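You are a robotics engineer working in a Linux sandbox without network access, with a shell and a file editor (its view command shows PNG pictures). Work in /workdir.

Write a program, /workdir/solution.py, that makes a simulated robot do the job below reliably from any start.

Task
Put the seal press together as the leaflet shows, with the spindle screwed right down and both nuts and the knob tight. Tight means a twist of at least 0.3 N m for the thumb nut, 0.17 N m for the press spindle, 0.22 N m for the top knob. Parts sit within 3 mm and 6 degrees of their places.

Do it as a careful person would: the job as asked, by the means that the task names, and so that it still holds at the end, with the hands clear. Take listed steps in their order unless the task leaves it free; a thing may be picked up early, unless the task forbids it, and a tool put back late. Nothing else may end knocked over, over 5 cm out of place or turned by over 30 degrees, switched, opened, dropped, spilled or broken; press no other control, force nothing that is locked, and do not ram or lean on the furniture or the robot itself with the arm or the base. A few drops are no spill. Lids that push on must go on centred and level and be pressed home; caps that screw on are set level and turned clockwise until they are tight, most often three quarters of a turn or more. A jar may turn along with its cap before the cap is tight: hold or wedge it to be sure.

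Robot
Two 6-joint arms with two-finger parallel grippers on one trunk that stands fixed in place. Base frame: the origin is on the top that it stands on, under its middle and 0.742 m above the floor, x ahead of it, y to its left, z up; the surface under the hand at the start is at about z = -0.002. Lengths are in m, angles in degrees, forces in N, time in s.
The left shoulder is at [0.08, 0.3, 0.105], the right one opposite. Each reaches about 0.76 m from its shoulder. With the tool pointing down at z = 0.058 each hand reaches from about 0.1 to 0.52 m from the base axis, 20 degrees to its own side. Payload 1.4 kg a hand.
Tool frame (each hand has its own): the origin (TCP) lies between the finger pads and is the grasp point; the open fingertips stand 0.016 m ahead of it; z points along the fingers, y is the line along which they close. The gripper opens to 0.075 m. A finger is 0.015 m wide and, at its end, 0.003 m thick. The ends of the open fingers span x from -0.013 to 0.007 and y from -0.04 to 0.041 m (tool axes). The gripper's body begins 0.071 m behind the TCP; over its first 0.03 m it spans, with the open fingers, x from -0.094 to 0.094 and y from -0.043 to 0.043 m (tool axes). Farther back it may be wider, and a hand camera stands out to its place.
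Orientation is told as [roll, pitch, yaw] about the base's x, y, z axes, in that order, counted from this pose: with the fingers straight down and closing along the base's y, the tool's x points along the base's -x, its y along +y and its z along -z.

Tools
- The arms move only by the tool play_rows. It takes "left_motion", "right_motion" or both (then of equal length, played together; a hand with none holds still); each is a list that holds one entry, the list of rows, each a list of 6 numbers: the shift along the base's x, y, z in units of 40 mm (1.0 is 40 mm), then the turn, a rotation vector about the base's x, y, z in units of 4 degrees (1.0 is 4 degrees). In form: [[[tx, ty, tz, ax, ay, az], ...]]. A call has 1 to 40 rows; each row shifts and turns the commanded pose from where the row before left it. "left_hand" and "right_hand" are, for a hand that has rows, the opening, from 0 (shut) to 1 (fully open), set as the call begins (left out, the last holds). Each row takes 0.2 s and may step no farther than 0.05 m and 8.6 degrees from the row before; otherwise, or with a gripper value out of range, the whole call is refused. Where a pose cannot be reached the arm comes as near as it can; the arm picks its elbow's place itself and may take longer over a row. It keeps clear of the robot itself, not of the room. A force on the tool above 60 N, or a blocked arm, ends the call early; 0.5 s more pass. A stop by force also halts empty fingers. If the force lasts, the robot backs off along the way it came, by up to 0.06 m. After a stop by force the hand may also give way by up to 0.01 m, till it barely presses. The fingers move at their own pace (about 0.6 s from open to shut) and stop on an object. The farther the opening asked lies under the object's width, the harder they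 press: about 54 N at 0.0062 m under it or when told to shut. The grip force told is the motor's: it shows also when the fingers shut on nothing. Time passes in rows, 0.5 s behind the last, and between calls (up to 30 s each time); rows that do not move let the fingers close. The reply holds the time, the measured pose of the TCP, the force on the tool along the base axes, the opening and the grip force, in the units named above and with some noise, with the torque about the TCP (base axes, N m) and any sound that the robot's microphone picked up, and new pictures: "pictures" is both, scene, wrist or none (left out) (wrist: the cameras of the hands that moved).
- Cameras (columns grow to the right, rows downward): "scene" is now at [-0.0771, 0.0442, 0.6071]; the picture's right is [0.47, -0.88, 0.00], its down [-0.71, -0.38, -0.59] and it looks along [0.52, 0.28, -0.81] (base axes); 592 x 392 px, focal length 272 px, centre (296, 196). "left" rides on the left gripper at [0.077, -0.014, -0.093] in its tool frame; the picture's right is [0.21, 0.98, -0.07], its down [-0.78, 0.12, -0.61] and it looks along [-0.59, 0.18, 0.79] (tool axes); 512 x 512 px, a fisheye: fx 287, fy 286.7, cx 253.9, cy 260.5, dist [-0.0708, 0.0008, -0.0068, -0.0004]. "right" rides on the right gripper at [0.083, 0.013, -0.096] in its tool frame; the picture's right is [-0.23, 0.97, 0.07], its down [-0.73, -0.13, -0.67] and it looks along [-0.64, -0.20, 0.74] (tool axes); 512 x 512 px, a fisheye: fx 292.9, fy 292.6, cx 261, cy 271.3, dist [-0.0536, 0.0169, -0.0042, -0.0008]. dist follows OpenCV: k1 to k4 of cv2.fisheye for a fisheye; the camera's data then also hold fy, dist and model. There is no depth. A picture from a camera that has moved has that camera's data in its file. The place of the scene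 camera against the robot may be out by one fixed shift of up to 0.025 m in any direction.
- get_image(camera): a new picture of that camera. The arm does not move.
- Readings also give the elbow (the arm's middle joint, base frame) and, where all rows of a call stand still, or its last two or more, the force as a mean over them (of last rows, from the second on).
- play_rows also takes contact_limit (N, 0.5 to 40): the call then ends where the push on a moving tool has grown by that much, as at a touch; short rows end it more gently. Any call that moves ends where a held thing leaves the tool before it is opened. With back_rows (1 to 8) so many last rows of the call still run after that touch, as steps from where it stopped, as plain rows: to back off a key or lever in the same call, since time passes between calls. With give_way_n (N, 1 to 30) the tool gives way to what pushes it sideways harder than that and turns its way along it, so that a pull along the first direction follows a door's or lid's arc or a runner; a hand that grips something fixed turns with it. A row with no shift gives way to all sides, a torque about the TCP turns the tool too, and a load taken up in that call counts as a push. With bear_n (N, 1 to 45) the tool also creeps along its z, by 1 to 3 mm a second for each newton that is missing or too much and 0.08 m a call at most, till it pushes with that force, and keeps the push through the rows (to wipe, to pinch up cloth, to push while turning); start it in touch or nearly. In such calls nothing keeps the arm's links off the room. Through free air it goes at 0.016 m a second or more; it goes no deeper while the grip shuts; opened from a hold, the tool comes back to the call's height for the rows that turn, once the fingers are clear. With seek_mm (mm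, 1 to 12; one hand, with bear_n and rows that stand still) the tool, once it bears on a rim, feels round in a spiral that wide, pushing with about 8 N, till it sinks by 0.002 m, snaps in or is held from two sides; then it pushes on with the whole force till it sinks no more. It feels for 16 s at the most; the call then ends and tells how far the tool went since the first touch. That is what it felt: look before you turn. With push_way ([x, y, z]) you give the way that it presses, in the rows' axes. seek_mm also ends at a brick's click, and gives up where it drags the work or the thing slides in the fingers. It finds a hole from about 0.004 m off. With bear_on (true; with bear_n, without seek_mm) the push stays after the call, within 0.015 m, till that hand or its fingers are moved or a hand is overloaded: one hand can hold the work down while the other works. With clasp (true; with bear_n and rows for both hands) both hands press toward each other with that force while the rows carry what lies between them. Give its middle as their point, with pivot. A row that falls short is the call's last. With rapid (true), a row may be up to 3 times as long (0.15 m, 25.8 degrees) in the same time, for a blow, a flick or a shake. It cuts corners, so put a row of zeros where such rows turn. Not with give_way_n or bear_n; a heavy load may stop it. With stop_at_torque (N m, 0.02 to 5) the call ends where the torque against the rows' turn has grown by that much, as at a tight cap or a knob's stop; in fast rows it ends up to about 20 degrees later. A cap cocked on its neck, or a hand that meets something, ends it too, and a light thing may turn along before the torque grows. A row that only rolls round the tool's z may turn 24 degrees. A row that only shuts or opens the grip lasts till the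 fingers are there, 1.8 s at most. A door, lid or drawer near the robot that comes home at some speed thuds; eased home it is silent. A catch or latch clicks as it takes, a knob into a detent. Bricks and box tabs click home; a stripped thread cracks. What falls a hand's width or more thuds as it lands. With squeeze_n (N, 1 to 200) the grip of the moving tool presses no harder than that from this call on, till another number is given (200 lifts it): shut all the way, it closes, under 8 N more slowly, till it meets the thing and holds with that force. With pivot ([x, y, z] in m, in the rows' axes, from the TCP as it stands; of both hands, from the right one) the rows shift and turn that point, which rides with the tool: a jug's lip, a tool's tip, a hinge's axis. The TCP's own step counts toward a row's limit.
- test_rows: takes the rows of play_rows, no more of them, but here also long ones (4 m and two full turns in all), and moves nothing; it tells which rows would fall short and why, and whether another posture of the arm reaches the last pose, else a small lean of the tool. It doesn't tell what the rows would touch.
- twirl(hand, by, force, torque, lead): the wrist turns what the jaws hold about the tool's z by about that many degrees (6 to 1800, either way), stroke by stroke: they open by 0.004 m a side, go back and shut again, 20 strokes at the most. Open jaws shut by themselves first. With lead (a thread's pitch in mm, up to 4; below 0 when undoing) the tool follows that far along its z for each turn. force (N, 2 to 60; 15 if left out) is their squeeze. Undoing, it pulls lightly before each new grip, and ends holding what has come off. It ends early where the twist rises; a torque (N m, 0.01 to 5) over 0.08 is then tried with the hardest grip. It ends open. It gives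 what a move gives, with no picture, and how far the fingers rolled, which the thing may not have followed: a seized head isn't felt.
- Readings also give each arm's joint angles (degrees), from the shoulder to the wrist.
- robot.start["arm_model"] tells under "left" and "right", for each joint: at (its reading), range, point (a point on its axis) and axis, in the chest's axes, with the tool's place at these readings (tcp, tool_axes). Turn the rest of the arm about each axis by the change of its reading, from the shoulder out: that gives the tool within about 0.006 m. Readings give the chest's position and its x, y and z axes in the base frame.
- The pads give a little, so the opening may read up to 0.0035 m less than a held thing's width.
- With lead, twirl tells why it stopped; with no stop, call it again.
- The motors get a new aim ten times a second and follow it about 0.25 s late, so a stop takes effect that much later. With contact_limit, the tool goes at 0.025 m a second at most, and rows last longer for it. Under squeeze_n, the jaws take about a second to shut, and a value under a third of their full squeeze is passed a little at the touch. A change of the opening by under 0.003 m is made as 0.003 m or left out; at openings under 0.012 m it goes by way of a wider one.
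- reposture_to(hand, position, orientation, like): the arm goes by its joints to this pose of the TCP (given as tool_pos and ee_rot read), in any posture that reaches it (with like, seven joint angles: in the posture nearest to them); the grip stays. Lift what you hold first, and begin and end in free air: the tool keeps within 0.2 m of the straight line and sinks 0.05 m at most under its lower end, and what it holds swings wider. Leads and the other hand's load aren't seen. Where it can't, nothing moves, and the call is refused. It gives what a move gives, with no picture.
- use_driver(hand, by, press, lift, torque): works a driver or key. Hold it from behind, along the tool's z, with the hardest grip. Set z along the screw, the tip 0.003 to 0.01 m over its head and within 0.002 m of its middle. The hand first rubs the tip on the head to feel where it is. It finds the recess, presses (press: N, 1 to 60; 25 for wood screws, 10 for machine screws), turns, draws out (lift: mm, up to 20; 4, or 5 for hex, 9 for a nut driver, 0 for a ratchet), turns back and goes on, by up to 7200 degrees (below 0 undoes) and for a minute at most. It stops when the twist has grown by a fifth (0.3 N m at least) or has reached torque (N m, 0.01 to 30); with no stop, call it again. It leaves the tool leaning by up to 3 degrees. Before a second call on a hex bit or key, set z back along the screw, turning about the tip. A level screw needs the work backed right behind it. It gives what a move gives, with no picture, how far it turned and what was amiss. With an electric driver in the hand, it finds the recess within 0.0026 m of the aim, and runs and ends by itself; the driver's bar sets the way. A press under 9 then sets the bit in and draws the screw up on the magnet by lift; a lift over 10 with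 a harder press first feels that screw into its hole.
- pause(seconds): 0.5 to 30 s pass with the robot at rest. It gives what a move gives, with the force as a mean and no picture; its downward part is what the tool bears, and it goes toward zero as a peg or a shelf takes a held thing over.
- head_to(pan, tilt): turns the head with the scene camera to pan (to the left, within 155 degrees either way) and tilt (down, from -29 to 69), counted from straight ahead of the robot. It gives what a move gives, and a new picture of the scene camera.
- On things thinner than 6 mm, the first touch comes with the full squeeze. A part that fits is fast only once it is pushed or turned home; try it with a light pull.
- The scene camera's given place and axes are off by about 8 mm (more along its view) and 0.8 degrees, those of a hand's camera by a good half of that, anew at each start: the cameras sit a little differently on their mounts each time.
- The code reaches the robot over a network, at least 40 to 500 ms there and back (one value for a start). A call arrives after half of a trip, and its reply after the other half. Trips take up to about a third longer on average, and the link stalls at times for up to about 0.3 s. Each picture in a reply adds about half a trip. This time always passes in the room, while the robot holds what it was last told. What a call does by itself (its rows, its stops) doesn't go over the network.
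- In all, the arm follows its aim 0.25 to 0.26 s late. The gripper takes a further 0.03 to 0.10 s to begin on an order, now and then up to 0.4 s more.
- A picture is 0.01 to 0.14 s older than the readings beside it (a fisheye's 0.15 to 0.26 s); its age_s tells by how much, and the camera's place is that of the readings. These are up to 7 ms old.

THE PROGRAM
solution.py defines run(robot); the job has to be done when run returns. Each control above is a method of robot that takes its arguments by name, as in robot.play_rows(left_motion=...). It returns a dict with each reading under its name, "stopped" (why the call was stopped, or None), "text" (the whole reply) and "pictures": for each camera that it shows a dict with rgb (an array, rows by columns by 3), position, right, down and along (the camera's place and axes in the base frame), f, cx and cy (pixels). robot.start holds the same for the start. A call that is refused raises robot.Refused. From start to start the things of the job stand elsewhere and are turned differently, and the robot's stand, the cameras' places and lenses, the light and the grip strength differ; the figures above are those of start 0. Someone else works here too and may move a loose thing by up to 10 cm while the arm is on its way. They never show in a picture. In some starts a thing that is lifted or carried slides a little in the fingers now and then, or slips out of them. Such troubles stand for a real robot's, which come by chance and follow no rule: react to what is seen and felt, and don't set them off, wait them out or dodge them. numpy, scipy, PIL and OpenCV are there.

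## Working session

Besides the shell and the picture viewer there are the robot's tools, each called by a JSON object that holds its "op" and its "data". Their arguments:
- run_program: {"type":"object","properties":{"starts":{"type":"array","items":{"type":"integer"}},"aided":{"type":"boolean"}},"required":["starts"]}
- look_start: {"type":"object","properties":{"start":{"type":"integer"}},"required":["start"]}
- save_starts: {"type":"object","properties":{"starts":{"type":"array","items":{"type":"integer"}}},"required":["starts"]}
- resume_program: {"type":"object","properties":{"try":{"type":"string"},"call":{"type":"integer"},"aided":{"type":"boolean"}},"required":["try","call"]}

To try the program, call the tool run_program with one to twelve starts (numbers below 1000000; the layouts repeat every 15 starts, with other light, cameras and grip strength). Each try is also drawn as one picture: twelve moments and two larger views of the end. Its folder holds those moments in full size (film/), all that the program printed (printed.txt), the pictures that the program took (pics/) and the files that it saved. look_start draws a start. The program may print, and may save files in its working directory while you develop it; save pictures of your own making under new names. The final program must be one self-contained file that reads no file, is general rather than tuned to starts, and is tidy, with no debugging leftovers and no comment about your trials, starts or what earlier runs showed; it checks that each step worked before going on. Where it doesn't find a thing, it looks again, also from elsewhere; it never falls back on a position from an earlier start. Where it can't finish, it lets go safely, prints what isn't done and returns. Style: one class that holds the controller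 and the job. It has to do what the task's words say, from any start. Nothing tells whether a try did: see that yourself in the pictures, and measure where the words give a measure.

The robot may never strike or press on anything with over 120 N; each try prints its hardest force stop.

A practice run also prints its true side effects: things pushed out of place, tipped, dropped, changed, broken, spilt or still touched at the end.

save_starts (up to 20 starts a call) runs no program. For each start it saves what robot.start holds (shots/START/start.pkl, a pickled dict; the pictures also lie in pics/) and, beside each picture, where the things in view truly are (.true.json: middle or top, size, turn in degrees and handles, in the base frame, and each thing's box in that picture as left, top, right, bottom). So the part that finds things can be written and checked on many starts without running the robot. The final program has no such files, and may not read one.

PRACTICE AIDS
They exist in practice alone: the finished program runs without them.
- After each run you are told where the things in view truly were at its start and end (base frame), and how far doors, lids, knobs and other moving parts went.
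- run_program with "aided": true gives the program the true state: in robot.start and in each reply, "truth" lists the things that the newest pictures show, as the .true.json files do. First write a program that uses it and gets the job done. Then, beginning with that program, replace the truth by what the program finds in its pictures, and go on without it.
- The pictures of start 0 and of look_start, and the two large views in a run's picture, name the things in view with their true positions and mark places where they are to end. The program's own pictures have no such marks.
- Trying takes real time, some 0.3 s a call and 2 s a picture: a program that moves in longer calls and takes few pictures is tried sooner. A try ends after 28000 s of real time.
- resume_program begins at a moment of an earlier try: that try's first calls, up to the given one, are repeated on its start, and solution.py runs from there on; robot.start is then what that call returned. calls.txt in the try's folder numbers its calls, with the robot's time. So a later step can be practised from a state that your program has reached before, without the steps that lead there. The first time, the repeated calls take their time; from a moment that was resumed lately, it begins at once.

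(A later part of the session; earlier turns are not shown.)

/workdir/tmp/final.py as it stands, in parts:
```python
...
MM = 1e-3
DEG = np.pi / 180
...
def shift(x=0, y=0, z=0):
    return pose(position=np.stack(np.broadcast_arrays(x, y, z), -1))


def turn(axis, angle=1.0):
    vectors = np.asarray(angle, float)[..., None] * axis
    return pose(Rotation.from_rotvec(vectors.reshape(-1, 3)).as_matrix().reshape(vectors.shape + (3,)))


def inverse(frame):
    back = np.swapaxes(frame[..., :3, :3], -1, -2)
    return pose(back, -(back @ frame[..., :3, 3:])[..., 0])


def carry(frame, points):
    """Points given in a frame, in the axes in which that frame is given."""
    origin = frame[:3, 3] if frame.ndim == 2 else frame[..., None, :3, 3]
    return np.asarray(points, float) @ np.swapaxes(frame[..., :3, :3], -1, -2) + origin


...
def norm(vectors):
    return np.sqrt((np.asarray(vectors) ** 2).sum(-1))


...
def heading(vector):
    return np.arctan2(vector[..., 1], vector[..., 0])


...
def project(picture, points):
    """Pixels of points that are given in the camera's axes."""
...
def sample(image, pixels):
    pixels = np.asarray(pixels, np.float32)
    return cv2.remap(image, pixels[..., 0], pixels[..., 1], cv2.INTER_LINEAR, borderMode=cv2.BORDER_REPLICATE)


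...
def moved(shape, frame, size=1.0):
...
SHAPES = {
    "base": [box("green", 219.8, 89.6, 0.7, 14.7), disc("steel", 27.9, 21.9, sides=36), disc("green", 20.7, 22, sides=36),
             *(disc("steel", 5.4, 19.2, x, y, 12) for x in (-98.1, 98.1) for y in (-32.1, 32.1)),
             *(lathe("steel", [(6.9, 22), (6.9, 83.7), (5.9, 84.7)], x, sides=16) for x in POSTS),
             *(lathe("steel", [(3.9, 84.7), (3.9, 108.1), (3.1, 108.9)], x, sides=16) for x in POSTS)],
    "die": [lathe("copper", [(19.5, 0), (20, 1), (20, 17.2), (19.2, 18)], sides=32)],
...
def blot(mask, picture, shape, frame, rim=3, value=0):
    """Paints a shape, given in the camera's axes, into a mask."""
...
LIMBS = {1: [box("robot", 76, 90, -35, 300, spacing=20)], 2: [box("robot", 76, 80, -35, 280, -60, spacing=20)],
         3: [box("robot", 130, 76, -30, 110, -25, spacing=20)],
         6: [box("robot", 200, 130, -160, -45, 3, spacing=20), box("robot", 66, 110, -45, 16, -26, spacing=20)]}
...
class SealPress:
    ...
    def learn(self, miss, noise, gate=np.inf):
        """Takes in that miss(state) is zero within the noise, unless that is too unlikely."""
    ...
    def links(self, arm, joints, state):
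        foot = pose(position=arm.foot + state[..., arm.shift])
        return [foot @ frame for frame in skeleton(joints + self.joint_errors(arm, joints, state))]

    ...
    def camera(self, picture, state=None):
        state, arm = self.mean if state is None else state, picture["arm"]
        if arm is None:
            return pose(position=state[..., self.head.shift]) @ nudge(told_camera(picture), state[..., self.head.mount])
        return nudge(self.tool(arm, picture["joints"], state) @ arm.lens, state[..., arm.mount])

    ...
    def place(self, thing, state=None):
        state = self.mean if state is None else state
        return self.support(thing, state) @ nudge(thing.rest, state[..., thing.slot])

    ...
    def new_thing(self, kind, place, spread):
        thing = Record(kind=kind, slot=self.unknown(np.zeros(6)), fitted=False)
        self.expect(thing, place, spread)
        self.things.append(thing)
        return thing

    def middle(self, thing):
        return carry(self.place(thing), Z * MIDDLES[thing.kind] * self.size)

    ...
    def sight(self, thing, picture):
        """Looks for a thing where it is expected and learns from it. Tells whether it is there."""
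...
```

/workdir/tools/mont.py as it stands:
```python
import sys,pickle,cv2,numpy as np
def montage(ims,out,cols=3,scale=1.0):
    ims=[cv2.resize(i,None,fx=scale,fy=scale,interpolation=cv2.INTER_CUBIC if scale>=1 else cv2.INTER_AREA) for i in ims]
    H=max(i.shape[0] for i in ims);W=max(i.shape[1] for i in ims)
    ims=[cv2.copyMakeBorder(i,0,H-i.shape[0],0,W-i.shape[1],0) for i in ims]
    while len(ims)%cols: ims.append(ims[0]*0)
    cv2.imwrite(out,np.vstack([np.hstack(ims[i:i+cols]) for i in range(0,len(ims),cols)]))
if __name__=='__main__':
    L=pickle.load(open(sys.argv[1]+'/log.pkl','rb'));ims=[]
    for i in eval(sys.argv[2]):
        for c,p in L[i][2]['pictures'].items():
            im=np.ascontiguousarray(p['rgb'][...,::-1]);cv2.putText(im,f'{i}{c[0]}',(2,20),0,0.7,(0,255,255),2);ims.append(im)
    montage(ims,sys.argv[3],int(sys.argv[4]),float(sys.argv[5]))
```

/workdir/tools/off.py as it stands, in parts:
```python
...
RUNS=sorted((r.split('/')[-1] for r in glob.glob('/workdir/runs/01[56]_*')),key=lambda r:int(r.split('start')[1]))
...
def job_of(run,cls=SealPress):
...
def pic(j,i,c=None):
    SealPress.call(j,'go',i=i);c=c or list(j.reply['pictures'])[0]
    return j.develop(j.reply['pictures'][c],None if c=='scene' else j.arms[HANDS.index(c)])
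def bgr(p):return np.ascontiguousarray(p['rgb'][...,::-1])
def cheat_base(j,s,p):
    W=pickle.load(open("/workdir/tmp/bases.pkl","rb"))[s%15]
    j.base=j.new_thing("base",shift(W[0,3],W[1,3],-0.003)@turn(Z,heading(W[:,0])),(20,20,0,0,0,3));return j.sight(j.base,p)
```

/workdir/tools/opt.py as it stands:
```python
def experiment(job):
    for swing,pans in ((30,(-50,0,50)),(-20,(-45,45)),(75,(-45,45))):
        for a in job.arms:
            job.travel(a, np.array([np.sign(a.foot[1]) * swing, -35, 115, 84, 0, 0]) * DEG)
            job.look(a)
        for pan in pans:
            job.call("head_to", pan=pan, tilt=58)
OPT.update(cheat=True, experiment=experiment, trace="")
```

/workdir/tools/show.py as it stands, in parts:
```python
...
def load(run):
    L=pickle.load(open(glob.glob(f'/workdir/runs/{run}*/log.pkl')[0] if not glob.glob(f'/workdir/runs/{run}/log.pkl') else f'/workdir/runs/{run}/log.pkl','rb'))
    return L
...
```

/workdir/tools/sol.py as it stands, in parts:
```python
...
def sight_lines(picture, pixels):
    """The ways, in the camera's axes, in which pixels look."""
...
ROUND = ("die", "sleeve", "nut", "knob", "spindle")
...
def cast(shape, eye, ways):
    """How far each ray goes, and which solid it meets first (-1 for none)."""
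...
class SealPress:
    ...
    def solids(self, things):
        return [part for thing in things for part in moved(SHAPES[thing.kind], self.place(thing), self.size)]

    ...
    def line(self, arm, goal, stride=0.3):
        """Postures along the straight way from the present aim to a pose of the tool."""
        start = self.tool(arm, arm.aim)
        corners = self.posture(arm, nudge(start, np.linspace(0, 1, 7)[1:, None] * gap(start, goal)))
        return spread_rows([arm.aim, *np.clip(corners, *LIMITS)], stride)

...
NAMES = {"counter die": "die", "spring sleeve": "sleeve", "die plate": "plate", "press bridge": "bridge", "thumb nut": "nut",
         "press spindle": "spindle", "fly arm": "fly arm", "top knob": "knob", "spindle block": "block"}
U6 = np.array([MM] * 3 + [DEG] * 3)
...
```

View /workdir/tmp/a.png

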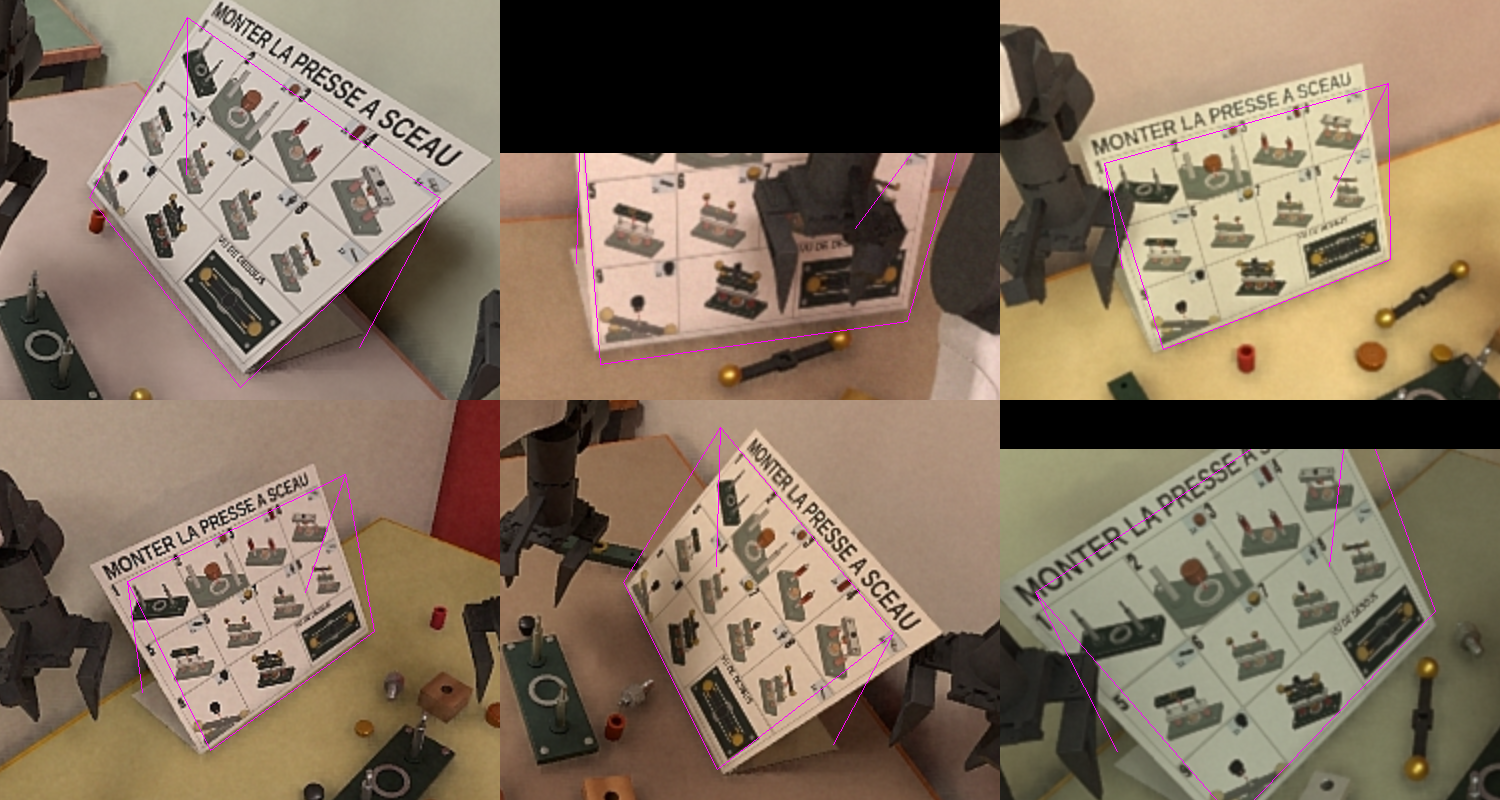

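```bash
cd /workdir/tools; cat > l2.py <<'E'
from off import *
def find_leaflet(picture, view, lean=None):
    """Place (in the axes that view brings into the camera's) and width of the leaflet: a sheet with print up to its edges."""
    tone = np.log(picture["light"] + 0.02)
    ink = cv2.morphologyEx(tone.mean(2), cv2.MORPH_BLACKHAT, np.ones((7, 7))) > 0.15
    ink = np.minimum(4 * cv2.GaussianBlur((ink * picture["free"]).astype(np.float32), (0, 0), 2), 1)
    run = np.linspace(-0.45, 0.45, 10)
    rim = np.vstack([np.c_[run, 0 * run + side][:, ::order] for side in (-0.5, 0.5) for order in (1, -1)])
    marks = np.vstack([rim * spread for spread in (0.6, 0.92, 1.08, 0.985, 1.015)])
    random, span = np.random.default_rng(0), np.array([0.25, 0.12, 12 * DEG, 0.06, 0.1 if lean is None else 0])
    guesses = [0, 0.24, 0, 0.42, lean or 0.37] + span * random.uniform(-1, 1, (6000, 5))
    for spread in 0.12 * 0.75 ** np.arange(10):
        x, y, spin, width, ln = guesses.T
        sheet = np.stack(np.broadcast_arrays(marks[:, 0], (marks[:, 1] + 0.5) * ln[:, None], (marks[:, 1] + 0.5) * 0.627+.005), -1)
        pixels = project(picture, carry(view @ shift(x, y) @ turn(Z, spin), sheet * width[:, None, None]))
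        inks, tones = sample(ink, pixels).reshape(-1, 5, len(rim)), sample(tone, pixels).reshape(-1, 5, len(rim), 3)
        edge = np.minimum(norm(tones[:, 3] - tones[:, 4]) / 0.5, 1) * sample(picture["free"], pixels[:, -len(rim):])
        score = (inks[:, 0] + inks[:, 1] - inks[:, 2] + edge).mean(1)
        best = guesses[np.argsort(-score)[:100]]
        guesses = np.vstack([best, np.repeat(best, 15, 0) + spread * span * random.normal(size=(1500, 5))])
    return best[0], score.max()
ims=[];lean=eval(sys.argv[1]);I=int(sys.argv[2])
for run in RUNS:
    j,L,T=job_of(run);s=int(run.split('start')[1]);p=pic(j,I,'scene');cheat_base(j,s,p)
    for a in j.arms:blot(p['free'],p,[q for l,sh in LIMBS.items() for q in moved(sh,j.links(a,a.joints,j.mean)[l])],inverse(j.camera(p)))
    t=[t for t in T if t['name']=='leaflet'][0];l,w,h=t['size'];B=j.place(j.base)
    if B[:2,1]@B[:2,3]<0:B=B@turn(Z,np.pi)
    F=inverse(B)@shift(*t['centre'][:2],t['centre'][2]-h/2)@turn(Z,t['yaw']*DEG)@shift(y=-w/2)
    t0=time.time();g,sc=find_leaflet(p,inverse(j.camera(p))@B,lean)
    print(s,'err',((g[:2]-F[:2,3])/MM).round(),round((g[2]-heading(F[:,0]))/DEG,1),round((g[3]-l)/MM),'lean %.3f sc %.2f t %.1f'%(g[4],sc,time.time()-t0))
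    im=bgr(p);im[p['free']==0]//=2;P=project(p,carry(inverse(j.camera(p))@B@shift(*g[:2])@turn(Z,g[2]),g[3]*np.array([[-.5,0,0],[.5,0,0],[.5,g[4],.632],[-.5,g[4],.632]])))
    cv2.polylines(im,[P.round().astype(np.int32)],True,(255,0,255),1);ims.append(im[:200,100:540])
montage(ims,'/workdir/tmp/a.png',4)
E
python3 l2.py None 6
```

```text
0 err [ -6. -15.] 4.5 -3 lean 0.408 sc 1.97 t 0.3
1 err [-41. -31.] -0.3 -22 lean 0.376 sc 2.11 t 0.2
2 err [-20.  -7.] -1.8 -20 lean 0.405 sc 1.99 t 0.2
3 err [-31. -16.] -0.5 -6 lean 0.415 sc 2.23 t 0.2
5 err [-22. -20.] -3.1 2 lean 0.416 sc 2.19 t 0.2
6 err [ 4. -3.] -2.4 18 lean 0.295 sc 2.26 t 0.3
7 err [-42. -22.] -4.4 -1 lean 0.421 sc 2.25 t 0.2
8 err [  0. -21.] 1.3 27 lean 0.361 sc 2.20 t 0.3
9 err [ 26. -29.] 0.3 -10 lean 0.431 sc 2.23 t 0.2
10 err [ 19. -24.] 0.8 8 lean 0.363 sc 2.17 t 0.2
11 err [-43. -34.] -4.6 -35 lean 0.448 sc 2.02 t 0.2
12 err [-30. -26.] -2.2 -23 lean 0.437 sc 1.92 t 0.3
13 err [ -9. -25.] -0.7 1 lean 0.360 sc 2.32 t 0.2
14 err [  1. -15.] 0.9 -5 lean 0.382 sc 2.20 t 0.3
```

View /workdir/tmp/a.png

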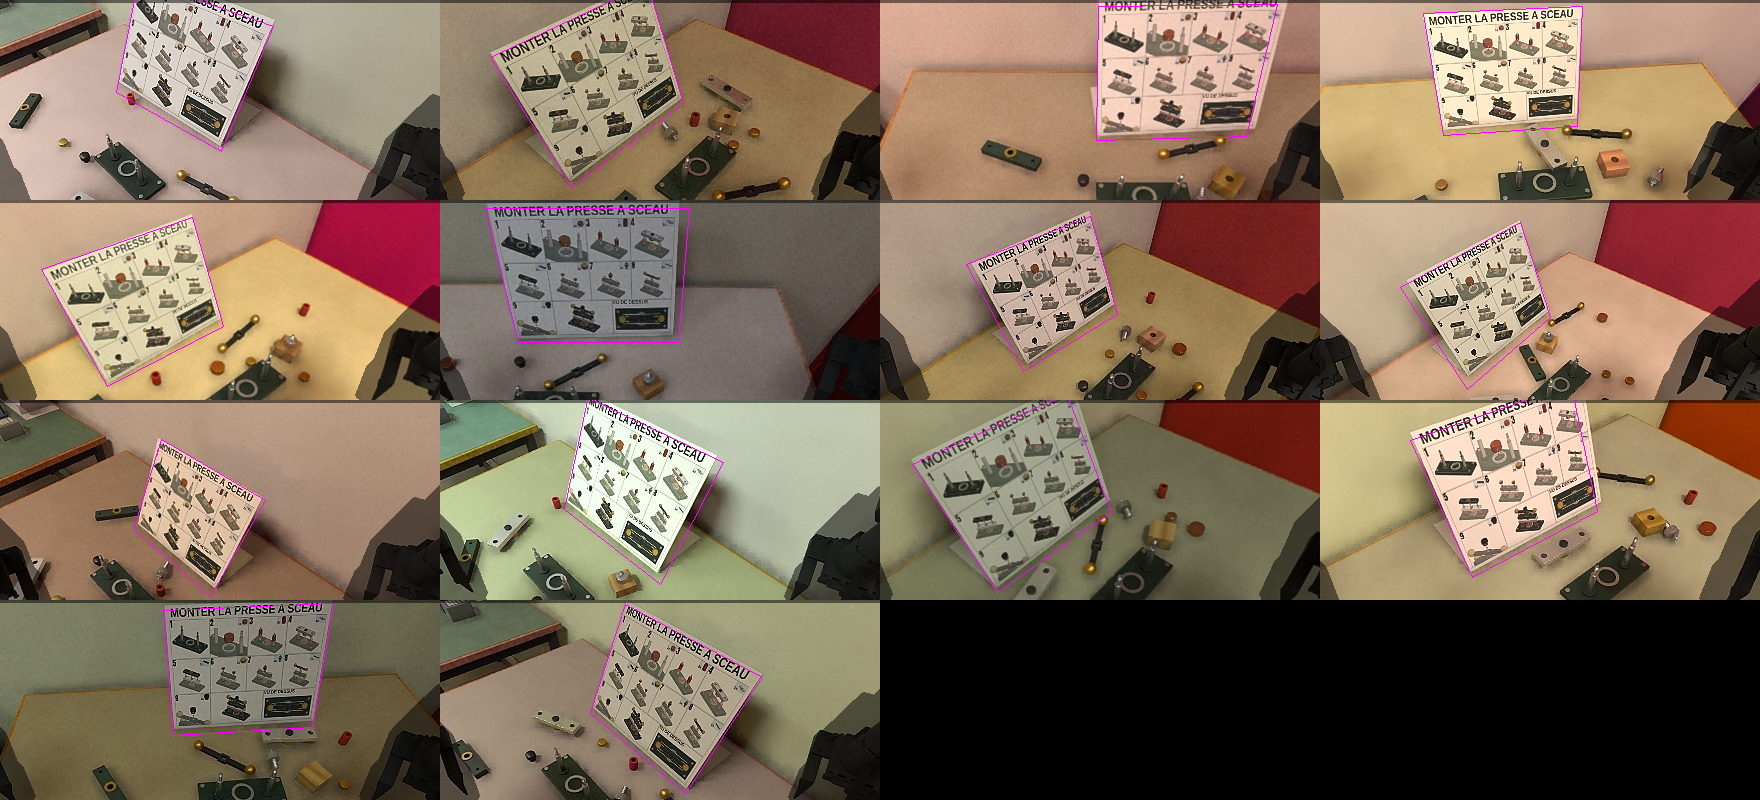

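```bash
cd /workdir/tools; cat > l2.py <<'E'
from off import *
def find_leaflet(picture, view, lean, z0):
    tone = np.log(picture["light"] + 0.02)
    paper = cv2.morphologyEx(tone, cv2.MORPH_CLOSE, np.ones((7, 7)))
    ink = np.minimum(4 * cv2.GaussianBlur((((paper - tone).mean(2) > 0.15) * picture["free"]).astype(np.float32), (0, 0), 4), 1)
    run = np.linspace(-0.47, 0.47, 12)
    rim = np.vstack([np.c_[run, 0 * run + side][:, ::order] for side in (-0.5, 0.5) for order in (1, -1)])
    across, up = np.vstack([rim * spread for spread in (0.5, 0.8, 1.15, 0.985, 1.015)]).T
    sheet = np.c_[across, (up + 0.5) * lean, z0 + (up + 0.5) * (0.632 - z0)]
    random, span = np.random.default_rng(0), np.array([0.25, 0.12, 12 * DEG, 0.06])
    guesses = [0, 0.24, 0, 0.42] + span * random.uniform(-1, 1, (8000, 4))
    for spread in 0.15 * 0.8 ** np.arange(12):
        x, y, spin, width = guesses.T
        pixels = project(picture, carry(view @ shift(x, y) @ turn(Z, spin), sheet * width[:, None, None]))
        inks, tones = sample(ink, pixels).reshape(-1, 5, len(rim)), sample(paper, pixels).reshape(-1, 5, len(rim), 3)
        edge = np.sqrt(np.minimum(norm(tones[:, 3] - tones[:, 4]), 1)) * sample(picture["free"], pixels[:, -len(rim):])
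        score = (inks[:, 0] + inks[:, 1] - inks[:, 2] + 2 * edge).mean(1)
        best = guesses[np.argsort(-score)[:100]]
        guesses = np.vstack([best, np.repeat(best, 20, 0) + spread * span * random.normal(size=(2000, 4))])
    return best[0], score.max()
D=[]
for run in RUNS:
  for I in (0,6):
    j,L,T=job_of(run);s=int(run.split('start')[1]);p=pic(j,I,'scene');cheat_base(j,s,p)
    for a in j.arms:blot(p['free'],p,[q for l,sh in LIMBS.items() for q in moved(sh,j.links(a,a.joints,j.mean)[l])],inverse(j.camera(p)))
    t=[t for t in T if t['name']=='leaflet'][0];l,w,h=t['size'];B=j.place(j.base)
    if B[:2,1]@B[:2,3]<0:B=B@turn(Z,np.pi)
    F=inverse(B)@shift(*t['centre'][:2],t['centre'][2]-h/2)@turn(Z,t['yaw']*DEG)@shift(y=-w/2)
    D.append((p,inverse(j.camera(p))@B,np.r_[F[:2,3],heading(F[:,0]),l]))
for lean,z0 in eval(sys.argv[1]):
    R=[find_leaflet(p,V,lean,z0) for p,V,t in D];E=np.array([g-t for (g,sc),(p,V,t) in zip(R,D)])/[MM,MM,DEG,MM]
    print(lean,z0,'sc %.3f'%np.mean([sc for g,sc in R]),'med',np.median(E,0).round(),'mad',np.median(abs(E-np.median(E,0)),0).round(),'max',abs(E[1::2]).max(0).round(),abs(E[::2]).max(0).round())
ims=[]
for (p,V,t),(g,sc) in list(zip(D,R))[1::2]:
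    im=bgr(p);im[p['free']==0]//=2;P=project(p,carry(V@shift(*g[:2])@turn(Z,g[2]),g[3]*np.array([[-.5,0,z0],[.5,0,z0],[.5,lean,.632],[-.5,lean,.632]])))
    cv2.polylines(im,[P.round().astype(np.int32)],True,(255,0,255),1);ims.append(im[:200,100:540])
montage(ims,'/workdir/tmp/a.png',4)
E
python3 l2.py "list(product((.34,.39,.44),(0,.02,.04)))"
```

```text
0.34 0 sc 2.956 med [-12.   3.   0.   6.] mad [10.  9.  1.  8.] max [33. 20.  1. 24.] [142. 138.  24. 117.]
0.34 0.02 sc 2.879 med [-10.   1.   0.   6.] mad [14.  9.  1.  7.] max [29. 14.  3. 21.] [141. 131.  20. 117.]
0.34 0.04 sc 2.842 med [-10.  -2.  -0.  -1.] mad [19. 14.  1. 11.] max [58. 33.  2. 22.] [145. 127.  20. 135.]
0.39 0 sc 2.820 med [-12.  -4.  -0.  -6.] mad [13.  7.  1. 11.] max [32. 26.  4. 25.] [118. 139.   6. 138.]
0.39 0.02 sc 2.903 med [-12.  -5.  -0.  -1.] mad [12.  8.  1.  8.] max [34. 20.  2. 22.] [141. 104.  20. 117.]
0.39 0.04 sc 2.914 med [-13. -10.  -0.  -1.] mad [10.  8.  1.  7.] max [37. 39.  5. 24.] [145. 121.  23. 119.]
0.44 0 sc 2.714 med [-12. -13.  -1. -12.] mad [14. 11.  1. 14.] max [38. 33.  6. 40.] [132.  46.  12. 132.]
0.44 0.02 sc 2.710 med [-14.  -6.  -0. -16.] mad [12.  9.  1. 12.] max [39. 30.  8. 39.] [115. 101.   5. 126.]
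0.44 0.04 sc 2.712 med [-13. -12.  -0. -13.] mad [13. 10.  1. 12.] max [39. 37.  9. 33.] [139.  93.  15. 131.]
```

```bash
cd /workdir/tools; cat >> off.py <<'E'
def true_pose(t,k):
    kind=NAMES[t['name']];top=max(p.corners[:,2].max() for p in SHAPES[kind])*k
    return kind,shift(*t['centre'])@turn(Z,t['yaw']*DEG)@shift(z=-top/2)
def calibrated(run,ids=(0,6,5,7)):
    j,L,T=job_of(run);s=int(str(run).split('start')[-1]);P=[pic(j,i,'scene') for i in ids]
    k=max([t for t in T if t['name'] in('die plate','press bridge')][0]['size'])/.156
    z=np.median([t['centre'][2]-t['size'][2]/2 for t in T if t['name'] in('counter die','spring sleeve','thumb nut')])
    j.learn(lambda st:np.concatenate([st[...,j.size_slot]-k,st[...,j.table_slot]-z],-1),np.eye(2)*1e-8)
    cheat_base(j,s,P[0])
    for t in T:
        if t['name'] in NAMES and t['tilt']<10:j.new_thing(*true_pose(t,k),(.3,.3,.3,.1,.1,.3))
    for p in P:
        for t in sorted(j.things,key=lambda t:norm(j.middle(t)-j.middle(j.base))):j.sight(t,p)
    return j,L,T
E
cat > c1.py <<'E'
from off import *
out={}
for run in RUNS:
    j,L,T=calibrated(run);j.robot=j.reply=None;out[run]=j.__dict__;B=j.place(j.base)
    print(run,B[:3,3].round(4)*1000,round(heading(B[:,0])/DEG,1),round(j.size,3),j.mean[j.head.shift]/MM,j.mean[j.head.mount]/U6,[(t['name'],t['tilt']) for t in T if t['tilt']>3])
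pickle.dump(out,open('../tmp/cal.pkl','wb'))
E
python3 c1.py; cat >> off.py <<'E'
CAL=pickle.load(open('/workdir/tmp/cal.pkl','rb'))
def known(run):
    import copy
    j,L,T=job_of(run);j.__dict__.update({k:v for k,v in copy.deepcopy(CAL[run]).items() if k not in('robot','reply')});return j,L,T
E
sed -i 's/j,L,T=job_of(run);s=int(run.split(.start.)\[1\]);p=pic(j,I,.scene.);cheat_base(j,s,p)/j,L,T=known(run);p=pic(j,I,"scene")/' l2.py; python3 l2.py "list(product((.32,.36,.39),(0,.02)))"
```

```text
015_start0 [371.7 166.5  -3. ] 44.3 0.923 [ -5.94  -9.05 -11.51] [-1.58  2.13 11.13  0.56  0.23  0.27] []
015_start1 [ 387.9 -164.7   -3. ] 136.9 1.064 [ 5.07 -4.97 -1.45] [-4.16  5.24 -9.97  0.82  0.12  0.9 ] [('press spindle', 90)]
015_start2 [ 277.6 -161.5   -3. ] 90.4 0.974 [-7.39 -3.07 -6.14] [-1.38 -2.    2.9  -0.4   0.52 -0.34] [('press spindle', 90)]
015_start3 [310.6 -97.1  -3. ] 95.4 1.032 [-5.56 -8.29 -5.09] [ 2.57  4.9  -9.71 -0.29  1.14  0.62] [('press spindle', 90)]
015_start5 [ 309.  -129.9   -3. ] 128.9 0.994 [  6.2    8.96 -14.39] [ 4.44  6.75 10.27  0.5   0.4   0.63] []
015_start6 [260.4 190.8  -3. ] 89.6 0.955 [ 6.4  -7.05 -8.3 ] [ 5.13 -2.17 -5.51 -0.5  -0.69 -0.69] []
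015_start7 [ 339.6 -140.5   -3. ] 137.6 1.019 [ 7.48 -3.55 -9.5 ] [ 2.35  1.53 10.5  -0.26  0.35 -0.11] [('press spindle', 90)]
015_start8 [ 311.4 -119.4   -3. ] 135.6 0.923 [ -9.36  -2.99 -10.51] [-5.52  1.67  8.21 -0.08 -0.97  0.56] []
015_start9 [329.2 229.6  -3. ] 43.3 1.019 [ 4.99 10.14  1.07] [ 3.13 -2.08 -7.19 -0.41 -0.49  0.7 ] [('press spindle', 90)]
015_start10 [316.9 210.2  -3. ] 45.0 1.0 [  6.66  -6.53 -10.78] [ 3.27  8.53 -3.28 -0.61  0.17 -0.41] []
015_start11 [ 340.2 -133.6   -3. ] 139.7 1.045 [ 7.18 -1.36 -4.93] [ 3.18  0.68  0.32  0.44 -0.06 -0.44] [('press spindle', 90), ('spindle block', 180)]
015_start12 [ 355.1 -210.1   -3. ] 129.2 0.987 [ 9.04 -1.99 -9.13] [-0.8   2.39  8.39  0.65 -0.31 -0.15] [('press spindle', 90)]
016_start13 [ 297.8 -117.9   -3. ] 95.2 1.0 [  6.62  -6.86 -10.44] [-8.7   3.63  1.48  0.1   0.21  0.12] [('press spindle', 90), ('spindle block', 180)]
016_start14 [309.8 151.2  -3. ] 41.1 1.0 [ -8.73  -8.23 -13.84] [-1.26  6.33  0.69  0.37  0.39 -0.58] [('press spindle', 90)]
0.32 0 sc 2.872 med [1. 4. 0. 5.] mad [2. 2. 0. 3.] max [ 4.  7.  1. 10.] [135. 118.  17. 138.]
0.32 0.02 sc 2.790 med [ 1.  1. -0.  2.] mad [2. 5. 1. 8.] max [ 7. 11.  3. 14.] [132. 111.  18. 120.]
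0.36 0 sc 2.964 med [ 1.  2.  0. -1.] mad [2. 2. 0. 2.] max [4. 6. 1. 6.] [136.  97.  21. 121.]
0.36 0.02 sc 3.006 med [ 0. -3. -0. -1.] mad [2. 2. 0. 2.] max [5. 9. 1. 5.] [138. 109.  22. 123.]
0.39 0 sc 2.803 med [-0. -1. -0. -8.] mad [3. 6. 1. 3.] max [27. 35.  3. 29.] [139.  92.  21. 129.]
0.39 0.02 sc 2.891 med [-0. -4. -1. -5.] mad [2. 2. 1. 2.] max [ 5.  9.  1. 10.] [131.  90.  18. 124.]
```

```bash
cd /workdir/tools; sed -i 's/shift(W\[0,3\],W\[1,3\],-0.003)/shift(W[0,3],W[1,3],j.mean[j.table_slot][0])/' off.py; cat > c1.py <<'E'
from off import *
out={};S=[]
def paints_of(j,t,p):
    F=inverse(j.camera(p));sh=j.solids([t]);ar=j.solids(o for o in j.things if o is not t)
    m=blot(np.zeros_like(p['free']),p,sh,F,2,1)&p['free'];v,u=np.nonzero(m)
    if len(v)<10:return
    C=j.camera(p);d,w=cast(sh+ar,C[:3,3],sight_lines(p,np.c_[u,v])@C[:3,:3].T)
    ring=(blot(np.zeros_like(m),p,sh,F,14,1)&p['free'])>blot(np.zeros_like(m),p,sh+ar,F,6,1)
    if ring.sum()<20:return
    g=np.median(p['light'][ring],0);names=np.array([q.paint for q in sh]+['']*(len(ar)+1))[w]
    for n in set(names)-{''}:
        mm=np.zeros_like(m);mm[v[names==n],u[names==n]]=1;e=cv2.erode(mm,cv2.getStructuringElement(cv2.MORPH_CROSS,(3,3)))
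        c=p['light'][(e if e.sum()>3 else mm)>0];yield t.kind,n,c[np.random.default_rng(0).integers(0,len(c),30)],g
for run in RUNS:
    j,L,T=calibrated(run);ok=0
    for i,(n,k,r) in list(enumerate(L))*2:
        for c in r['pictures']:
            p=pic(j,i,c)
            for a in j.arms:
                if a is not p['arm']:blot(p['free'],p,[q for l,sh in LIMBS.items() for q in moved(sh,j.links(a,a.joints,j.mean)[l])],inverse(j.camera(p)))
            for t in sorted(j.things,key=lambda t:t.kind in ROUND):
                if j.sight(t,p):
                    ok+=1;S+=[(run,c,*x) for x in paints_of(j,t,p)]
        if i==len(L)-1:break
    j.robot=j.reply=None;out[run]=j.__dict__;B=j.place(j.base)
    print(run,B[:3,3].round(4)*1000,round(heading(B[:,0])/DEG,1),ok,[(j.mean[a.offset]/DEG).round(1) for a in j.arms],flush=True)
pickle.dump(out,open('../tmp/cal.pkl','wb'));pickle.dump(S,open('../tmp/paints.pkl','wb'))
E
time python3 c1.py; cat > c2.py <<'E'
from sol import *
import matplotlib;matplotlib.use('Agg');import matplotlib.pyplot as plt
E
python3 c2.py
```

```text
015_start0 [371.4 166.   -2.5] 44.1 96 [array([-0.1, -0.4, -0.2, -4.2,  0.5,  1.5]), array([-0.3, -0.4,  0.1, -0.3,  0.4,  1.1])]
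015_start1 [ 386.1 -164.1   -0.5] 137.0 90 [array([-0.7, -1.5,  1. , -0.6,  0.2,  0.9]), array([ 0.5, -0.9, -0.4,  2.3, -1.3,  1.5])]
015_start2 [ 281.4 -162.8   -9. ] 90.4 92 [array([ 0.4, -0.3, -0.4, -0.4, -1.5,  2.9]), array([ 0.3, -0.4, -0.5,  0.2, -0.8, -1.6])]
015_start3 [310.4 -97.1  -2.5] 95.2 101 [array([-0.6, -1.4,  1. , -3.1, -1.6, -0.7]), array([-0.5, -1.3, -0.3, -1.3,  1. ,  2.9])]
015_start5 [ 310.9 -130.2   -6. ] 128.9 108 [array([ 0.2, -0.6, -0.6, -2.8, -0.7, -2.2]), array([ 0.3, -0.4, -0.5,  2.4, -1. , -0.1])]
015_start6 [263.5 191.9  -6.5] 89.3 94 [array([ 0.9,  0.2,  1.5, -2.5, -2. ,  1.9]), array([-0.2, -0.7, -1. ,  3.3,  0.8, -2.9])]
015_start7 [ 338.9 -140.3   -2. ] 137.5 99 [array([-0.2, -0.7, -0.1,  2.5,  0.5,  0.3]), array([ 0.2, -0.8, -0.4, -2.5, -1.6,  1.8])]
015_start8 [ 315.6 -120.5   -9.5] 135.5 113 [array([ 0.3, -0.5,  0.2, -1. , -0.1, -0.3]), array([ 0.3, -0.6, -0.3, -0.6, -0.7,  0.6])]
015_start9 [332.5 231.1  -8. ] 43.4 89 [array([-0.1, -0.9, -0.6, -2. , -0.1,  1.5]), array([ 0.7, -0.1, -0.2, -0.7, -1.5, -3.5])]
015_start10 [317.5 210.3  -4. ] 45.1 97 [array([ 1.1, -0.8, -0.1,  2. , -1.9, -2.9]), array([ 0. , -1.1, -0. ,  2.7, -0.1, -1.8])]
015_start11 [ 338.4 -133.1   -0.5] 139.7 88 [array([-0.1, -0.5, -0.2, -4.7,  0.7,  0.7]), array([ 0.2, -1. , -0.5, -1.5, -1.4,  4.2])]
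015_start12 [ 355.7 -210.2   -4. ] 129.3 93 [array([ 0.2,  0.2, -0. ,  3.1,  0.7, -1.2]), array([-0.2, -1. , -0.2, -3. ,  1.6,  1.1])]
016_start13 [ 297.8 -117.8   -3. ] 95.3 88 [array([-0.3, -0.7, -0.2,  0. ,  1.3, -2.1]), array([-0.2, -0.3, -0.1,  1.9,  0.4,  0.9])]
016_start14 [311.6 151.7  -6. ] 41.2 98 [array([-0.4, -0.3,  0.1,  4.2,  0.7, -0.8]), array([-0.5, -0.1,  0.1,  2.2,  0.9, -2.1])]
real	1m21.898s
user	2m19.421s
sys	0m0.176s
Traceback (most recent call last):
  File "/workdir/tools/c2.py", line 2, in <module>
    import matplotlib;matplotlib.use('Agg');import matplotlib.pyplot as plt
    ^^^^^^^^^^^^^^^^^
ModuleNotFoundError: No module named 'matplotlib'
```

```bash
cd /workdir/tools; cat > c2.py <<'E'
from sol import *
from mont import montage
S=pickle.load(open('../tmp/paints.pkl','rb'))
def tints(c,g):
    r,gr,b=np.moveaxis(np.log(c/g.mean(-1,keepdims=True)+.03),-1,0);return np.stack([r-gr,gr-b,(r+gr+b)/3],-1)
G={}
for run,c,kind,paint,col,g in S:
    G.setdefault((kind,paint),[]).append(np.c_[tints(col,g),col/g.mean()]);G.setdefault(('table',''),[]).append(np.c_[tints(g[None],g),g[None]/g.mean()])
ims=[]
for k,v in sorted(G.items(),key=lambda kv:kv[0][::-1]):
    v=np.vstack(v);q=np.percentile(v[:,:3],[16,50,84],axis=0);print(k,len(v)//30,q[1].round(2),((q[2]-q[0])/2).round(2))
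    im=np.full((200,400,3),255,np.uint8)
    for o in(0,200):cv2.line(im,(o+60,0),(o+60,200),(200,200,200));cv2.line(im,(o,140-o//200*90),(o+200,140-o//200*90),(200,200,200))
    for a in v[::max(1,len(v)//3000)]:
        c=tuple(np.clip(170*a[:2:-1]**.45,0,255).tolist());cv2.circle(im,(int(60+a[0]*45),int(140-a[1]*45)),1,c,-1);cv2.circle(im,(int(260+a[0]*45),int(50-a[2]*40)),1,c,-1)
    cv2.putText(im,' '.join(k),(2,14),0,.5,(0,0,0));ims.append(im)
montage(ims,'/workdir/tmp/a.png',4)
E
python3 c2.py
```

```text
('table', '') 86 [ 0.34  0.61 -0.04] [0.17 0.27 0.05]
('fly arm', np.str_('black')) 152 [ 0.21  0.24 -2.42] [0.18 0.14 0.4 ]
('knob', np.str_('black')) 100 [ 0.22  0.24 -2.36] [0.14 0.15 0.5 ]
('plate', np.str_('black')) 123 [ 0.23  0.22 -1.99] [0.16 0.12 0.41]
('bridge', np.str_('brass')) 124 [ 0.56  1.44 -1.01] [0.14 0.33 0.39]
('fly arm', np.str_('brass')) 152 [ 0.7   1.61 -1.26] [0.25 0.42 0.65]
('nut', np.str_('brass')) 151 [ 0.69  1.52 -1.06] [0.27 0.46 0.57]
('plate', np.str_('brass')) 121 [ 0.56  0.96 -1.39] [0.18 0.41 0.5 ]
('die', np.str_('copper')) 100 [ 1.31  0.93 -1.34] [0.23 0.34 0.54]
('base', np.str_('green')) 165 [-0.12  0.39 -2.33] [0.16 0.14 0.34]
('bridge', np.str_('green')) 137 [-0.1   0.49 -2.08] [0.18 0.12 0.38]
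('bridge', np.str_('hole')) 134 [ 0.23  0.37 -2.88] [0.33 0.37 0.54]
('plate', np.str_('hole')) 133 [ 0.29  0.37 -1.56] [0.16 0.13 0.6 ]
('sleeve', np.str_('hole')) 238 [ 1.83  0.07 -2.68] [0.4  0.19 0.37]
('sleeve', np.str_('red')) 240 [ 2.08  0.43 -1.86] [0.39 0.43 0.49]
('spindle', np.str_('square')) 47 [ 0.15  0.19 -0.44] [0.16 0.17 0.63]
('base', np.str_('steel')) 165 [ 0.16  0.33 -1.15] [0.17 0.16 0.92]
('plate', np.str_('steel')) 134 [0.27 0.36 0.01] [0.17 0.17 0.39]
('spindle', np.str_('steel')) 47 [ 0.37  0.45 -1.09] [0.25 0.34 0.68]
('block', np.str_('wood')) 119 [ 0.8   1.03 -1.  ] [0.17 0.21 0.66]
```

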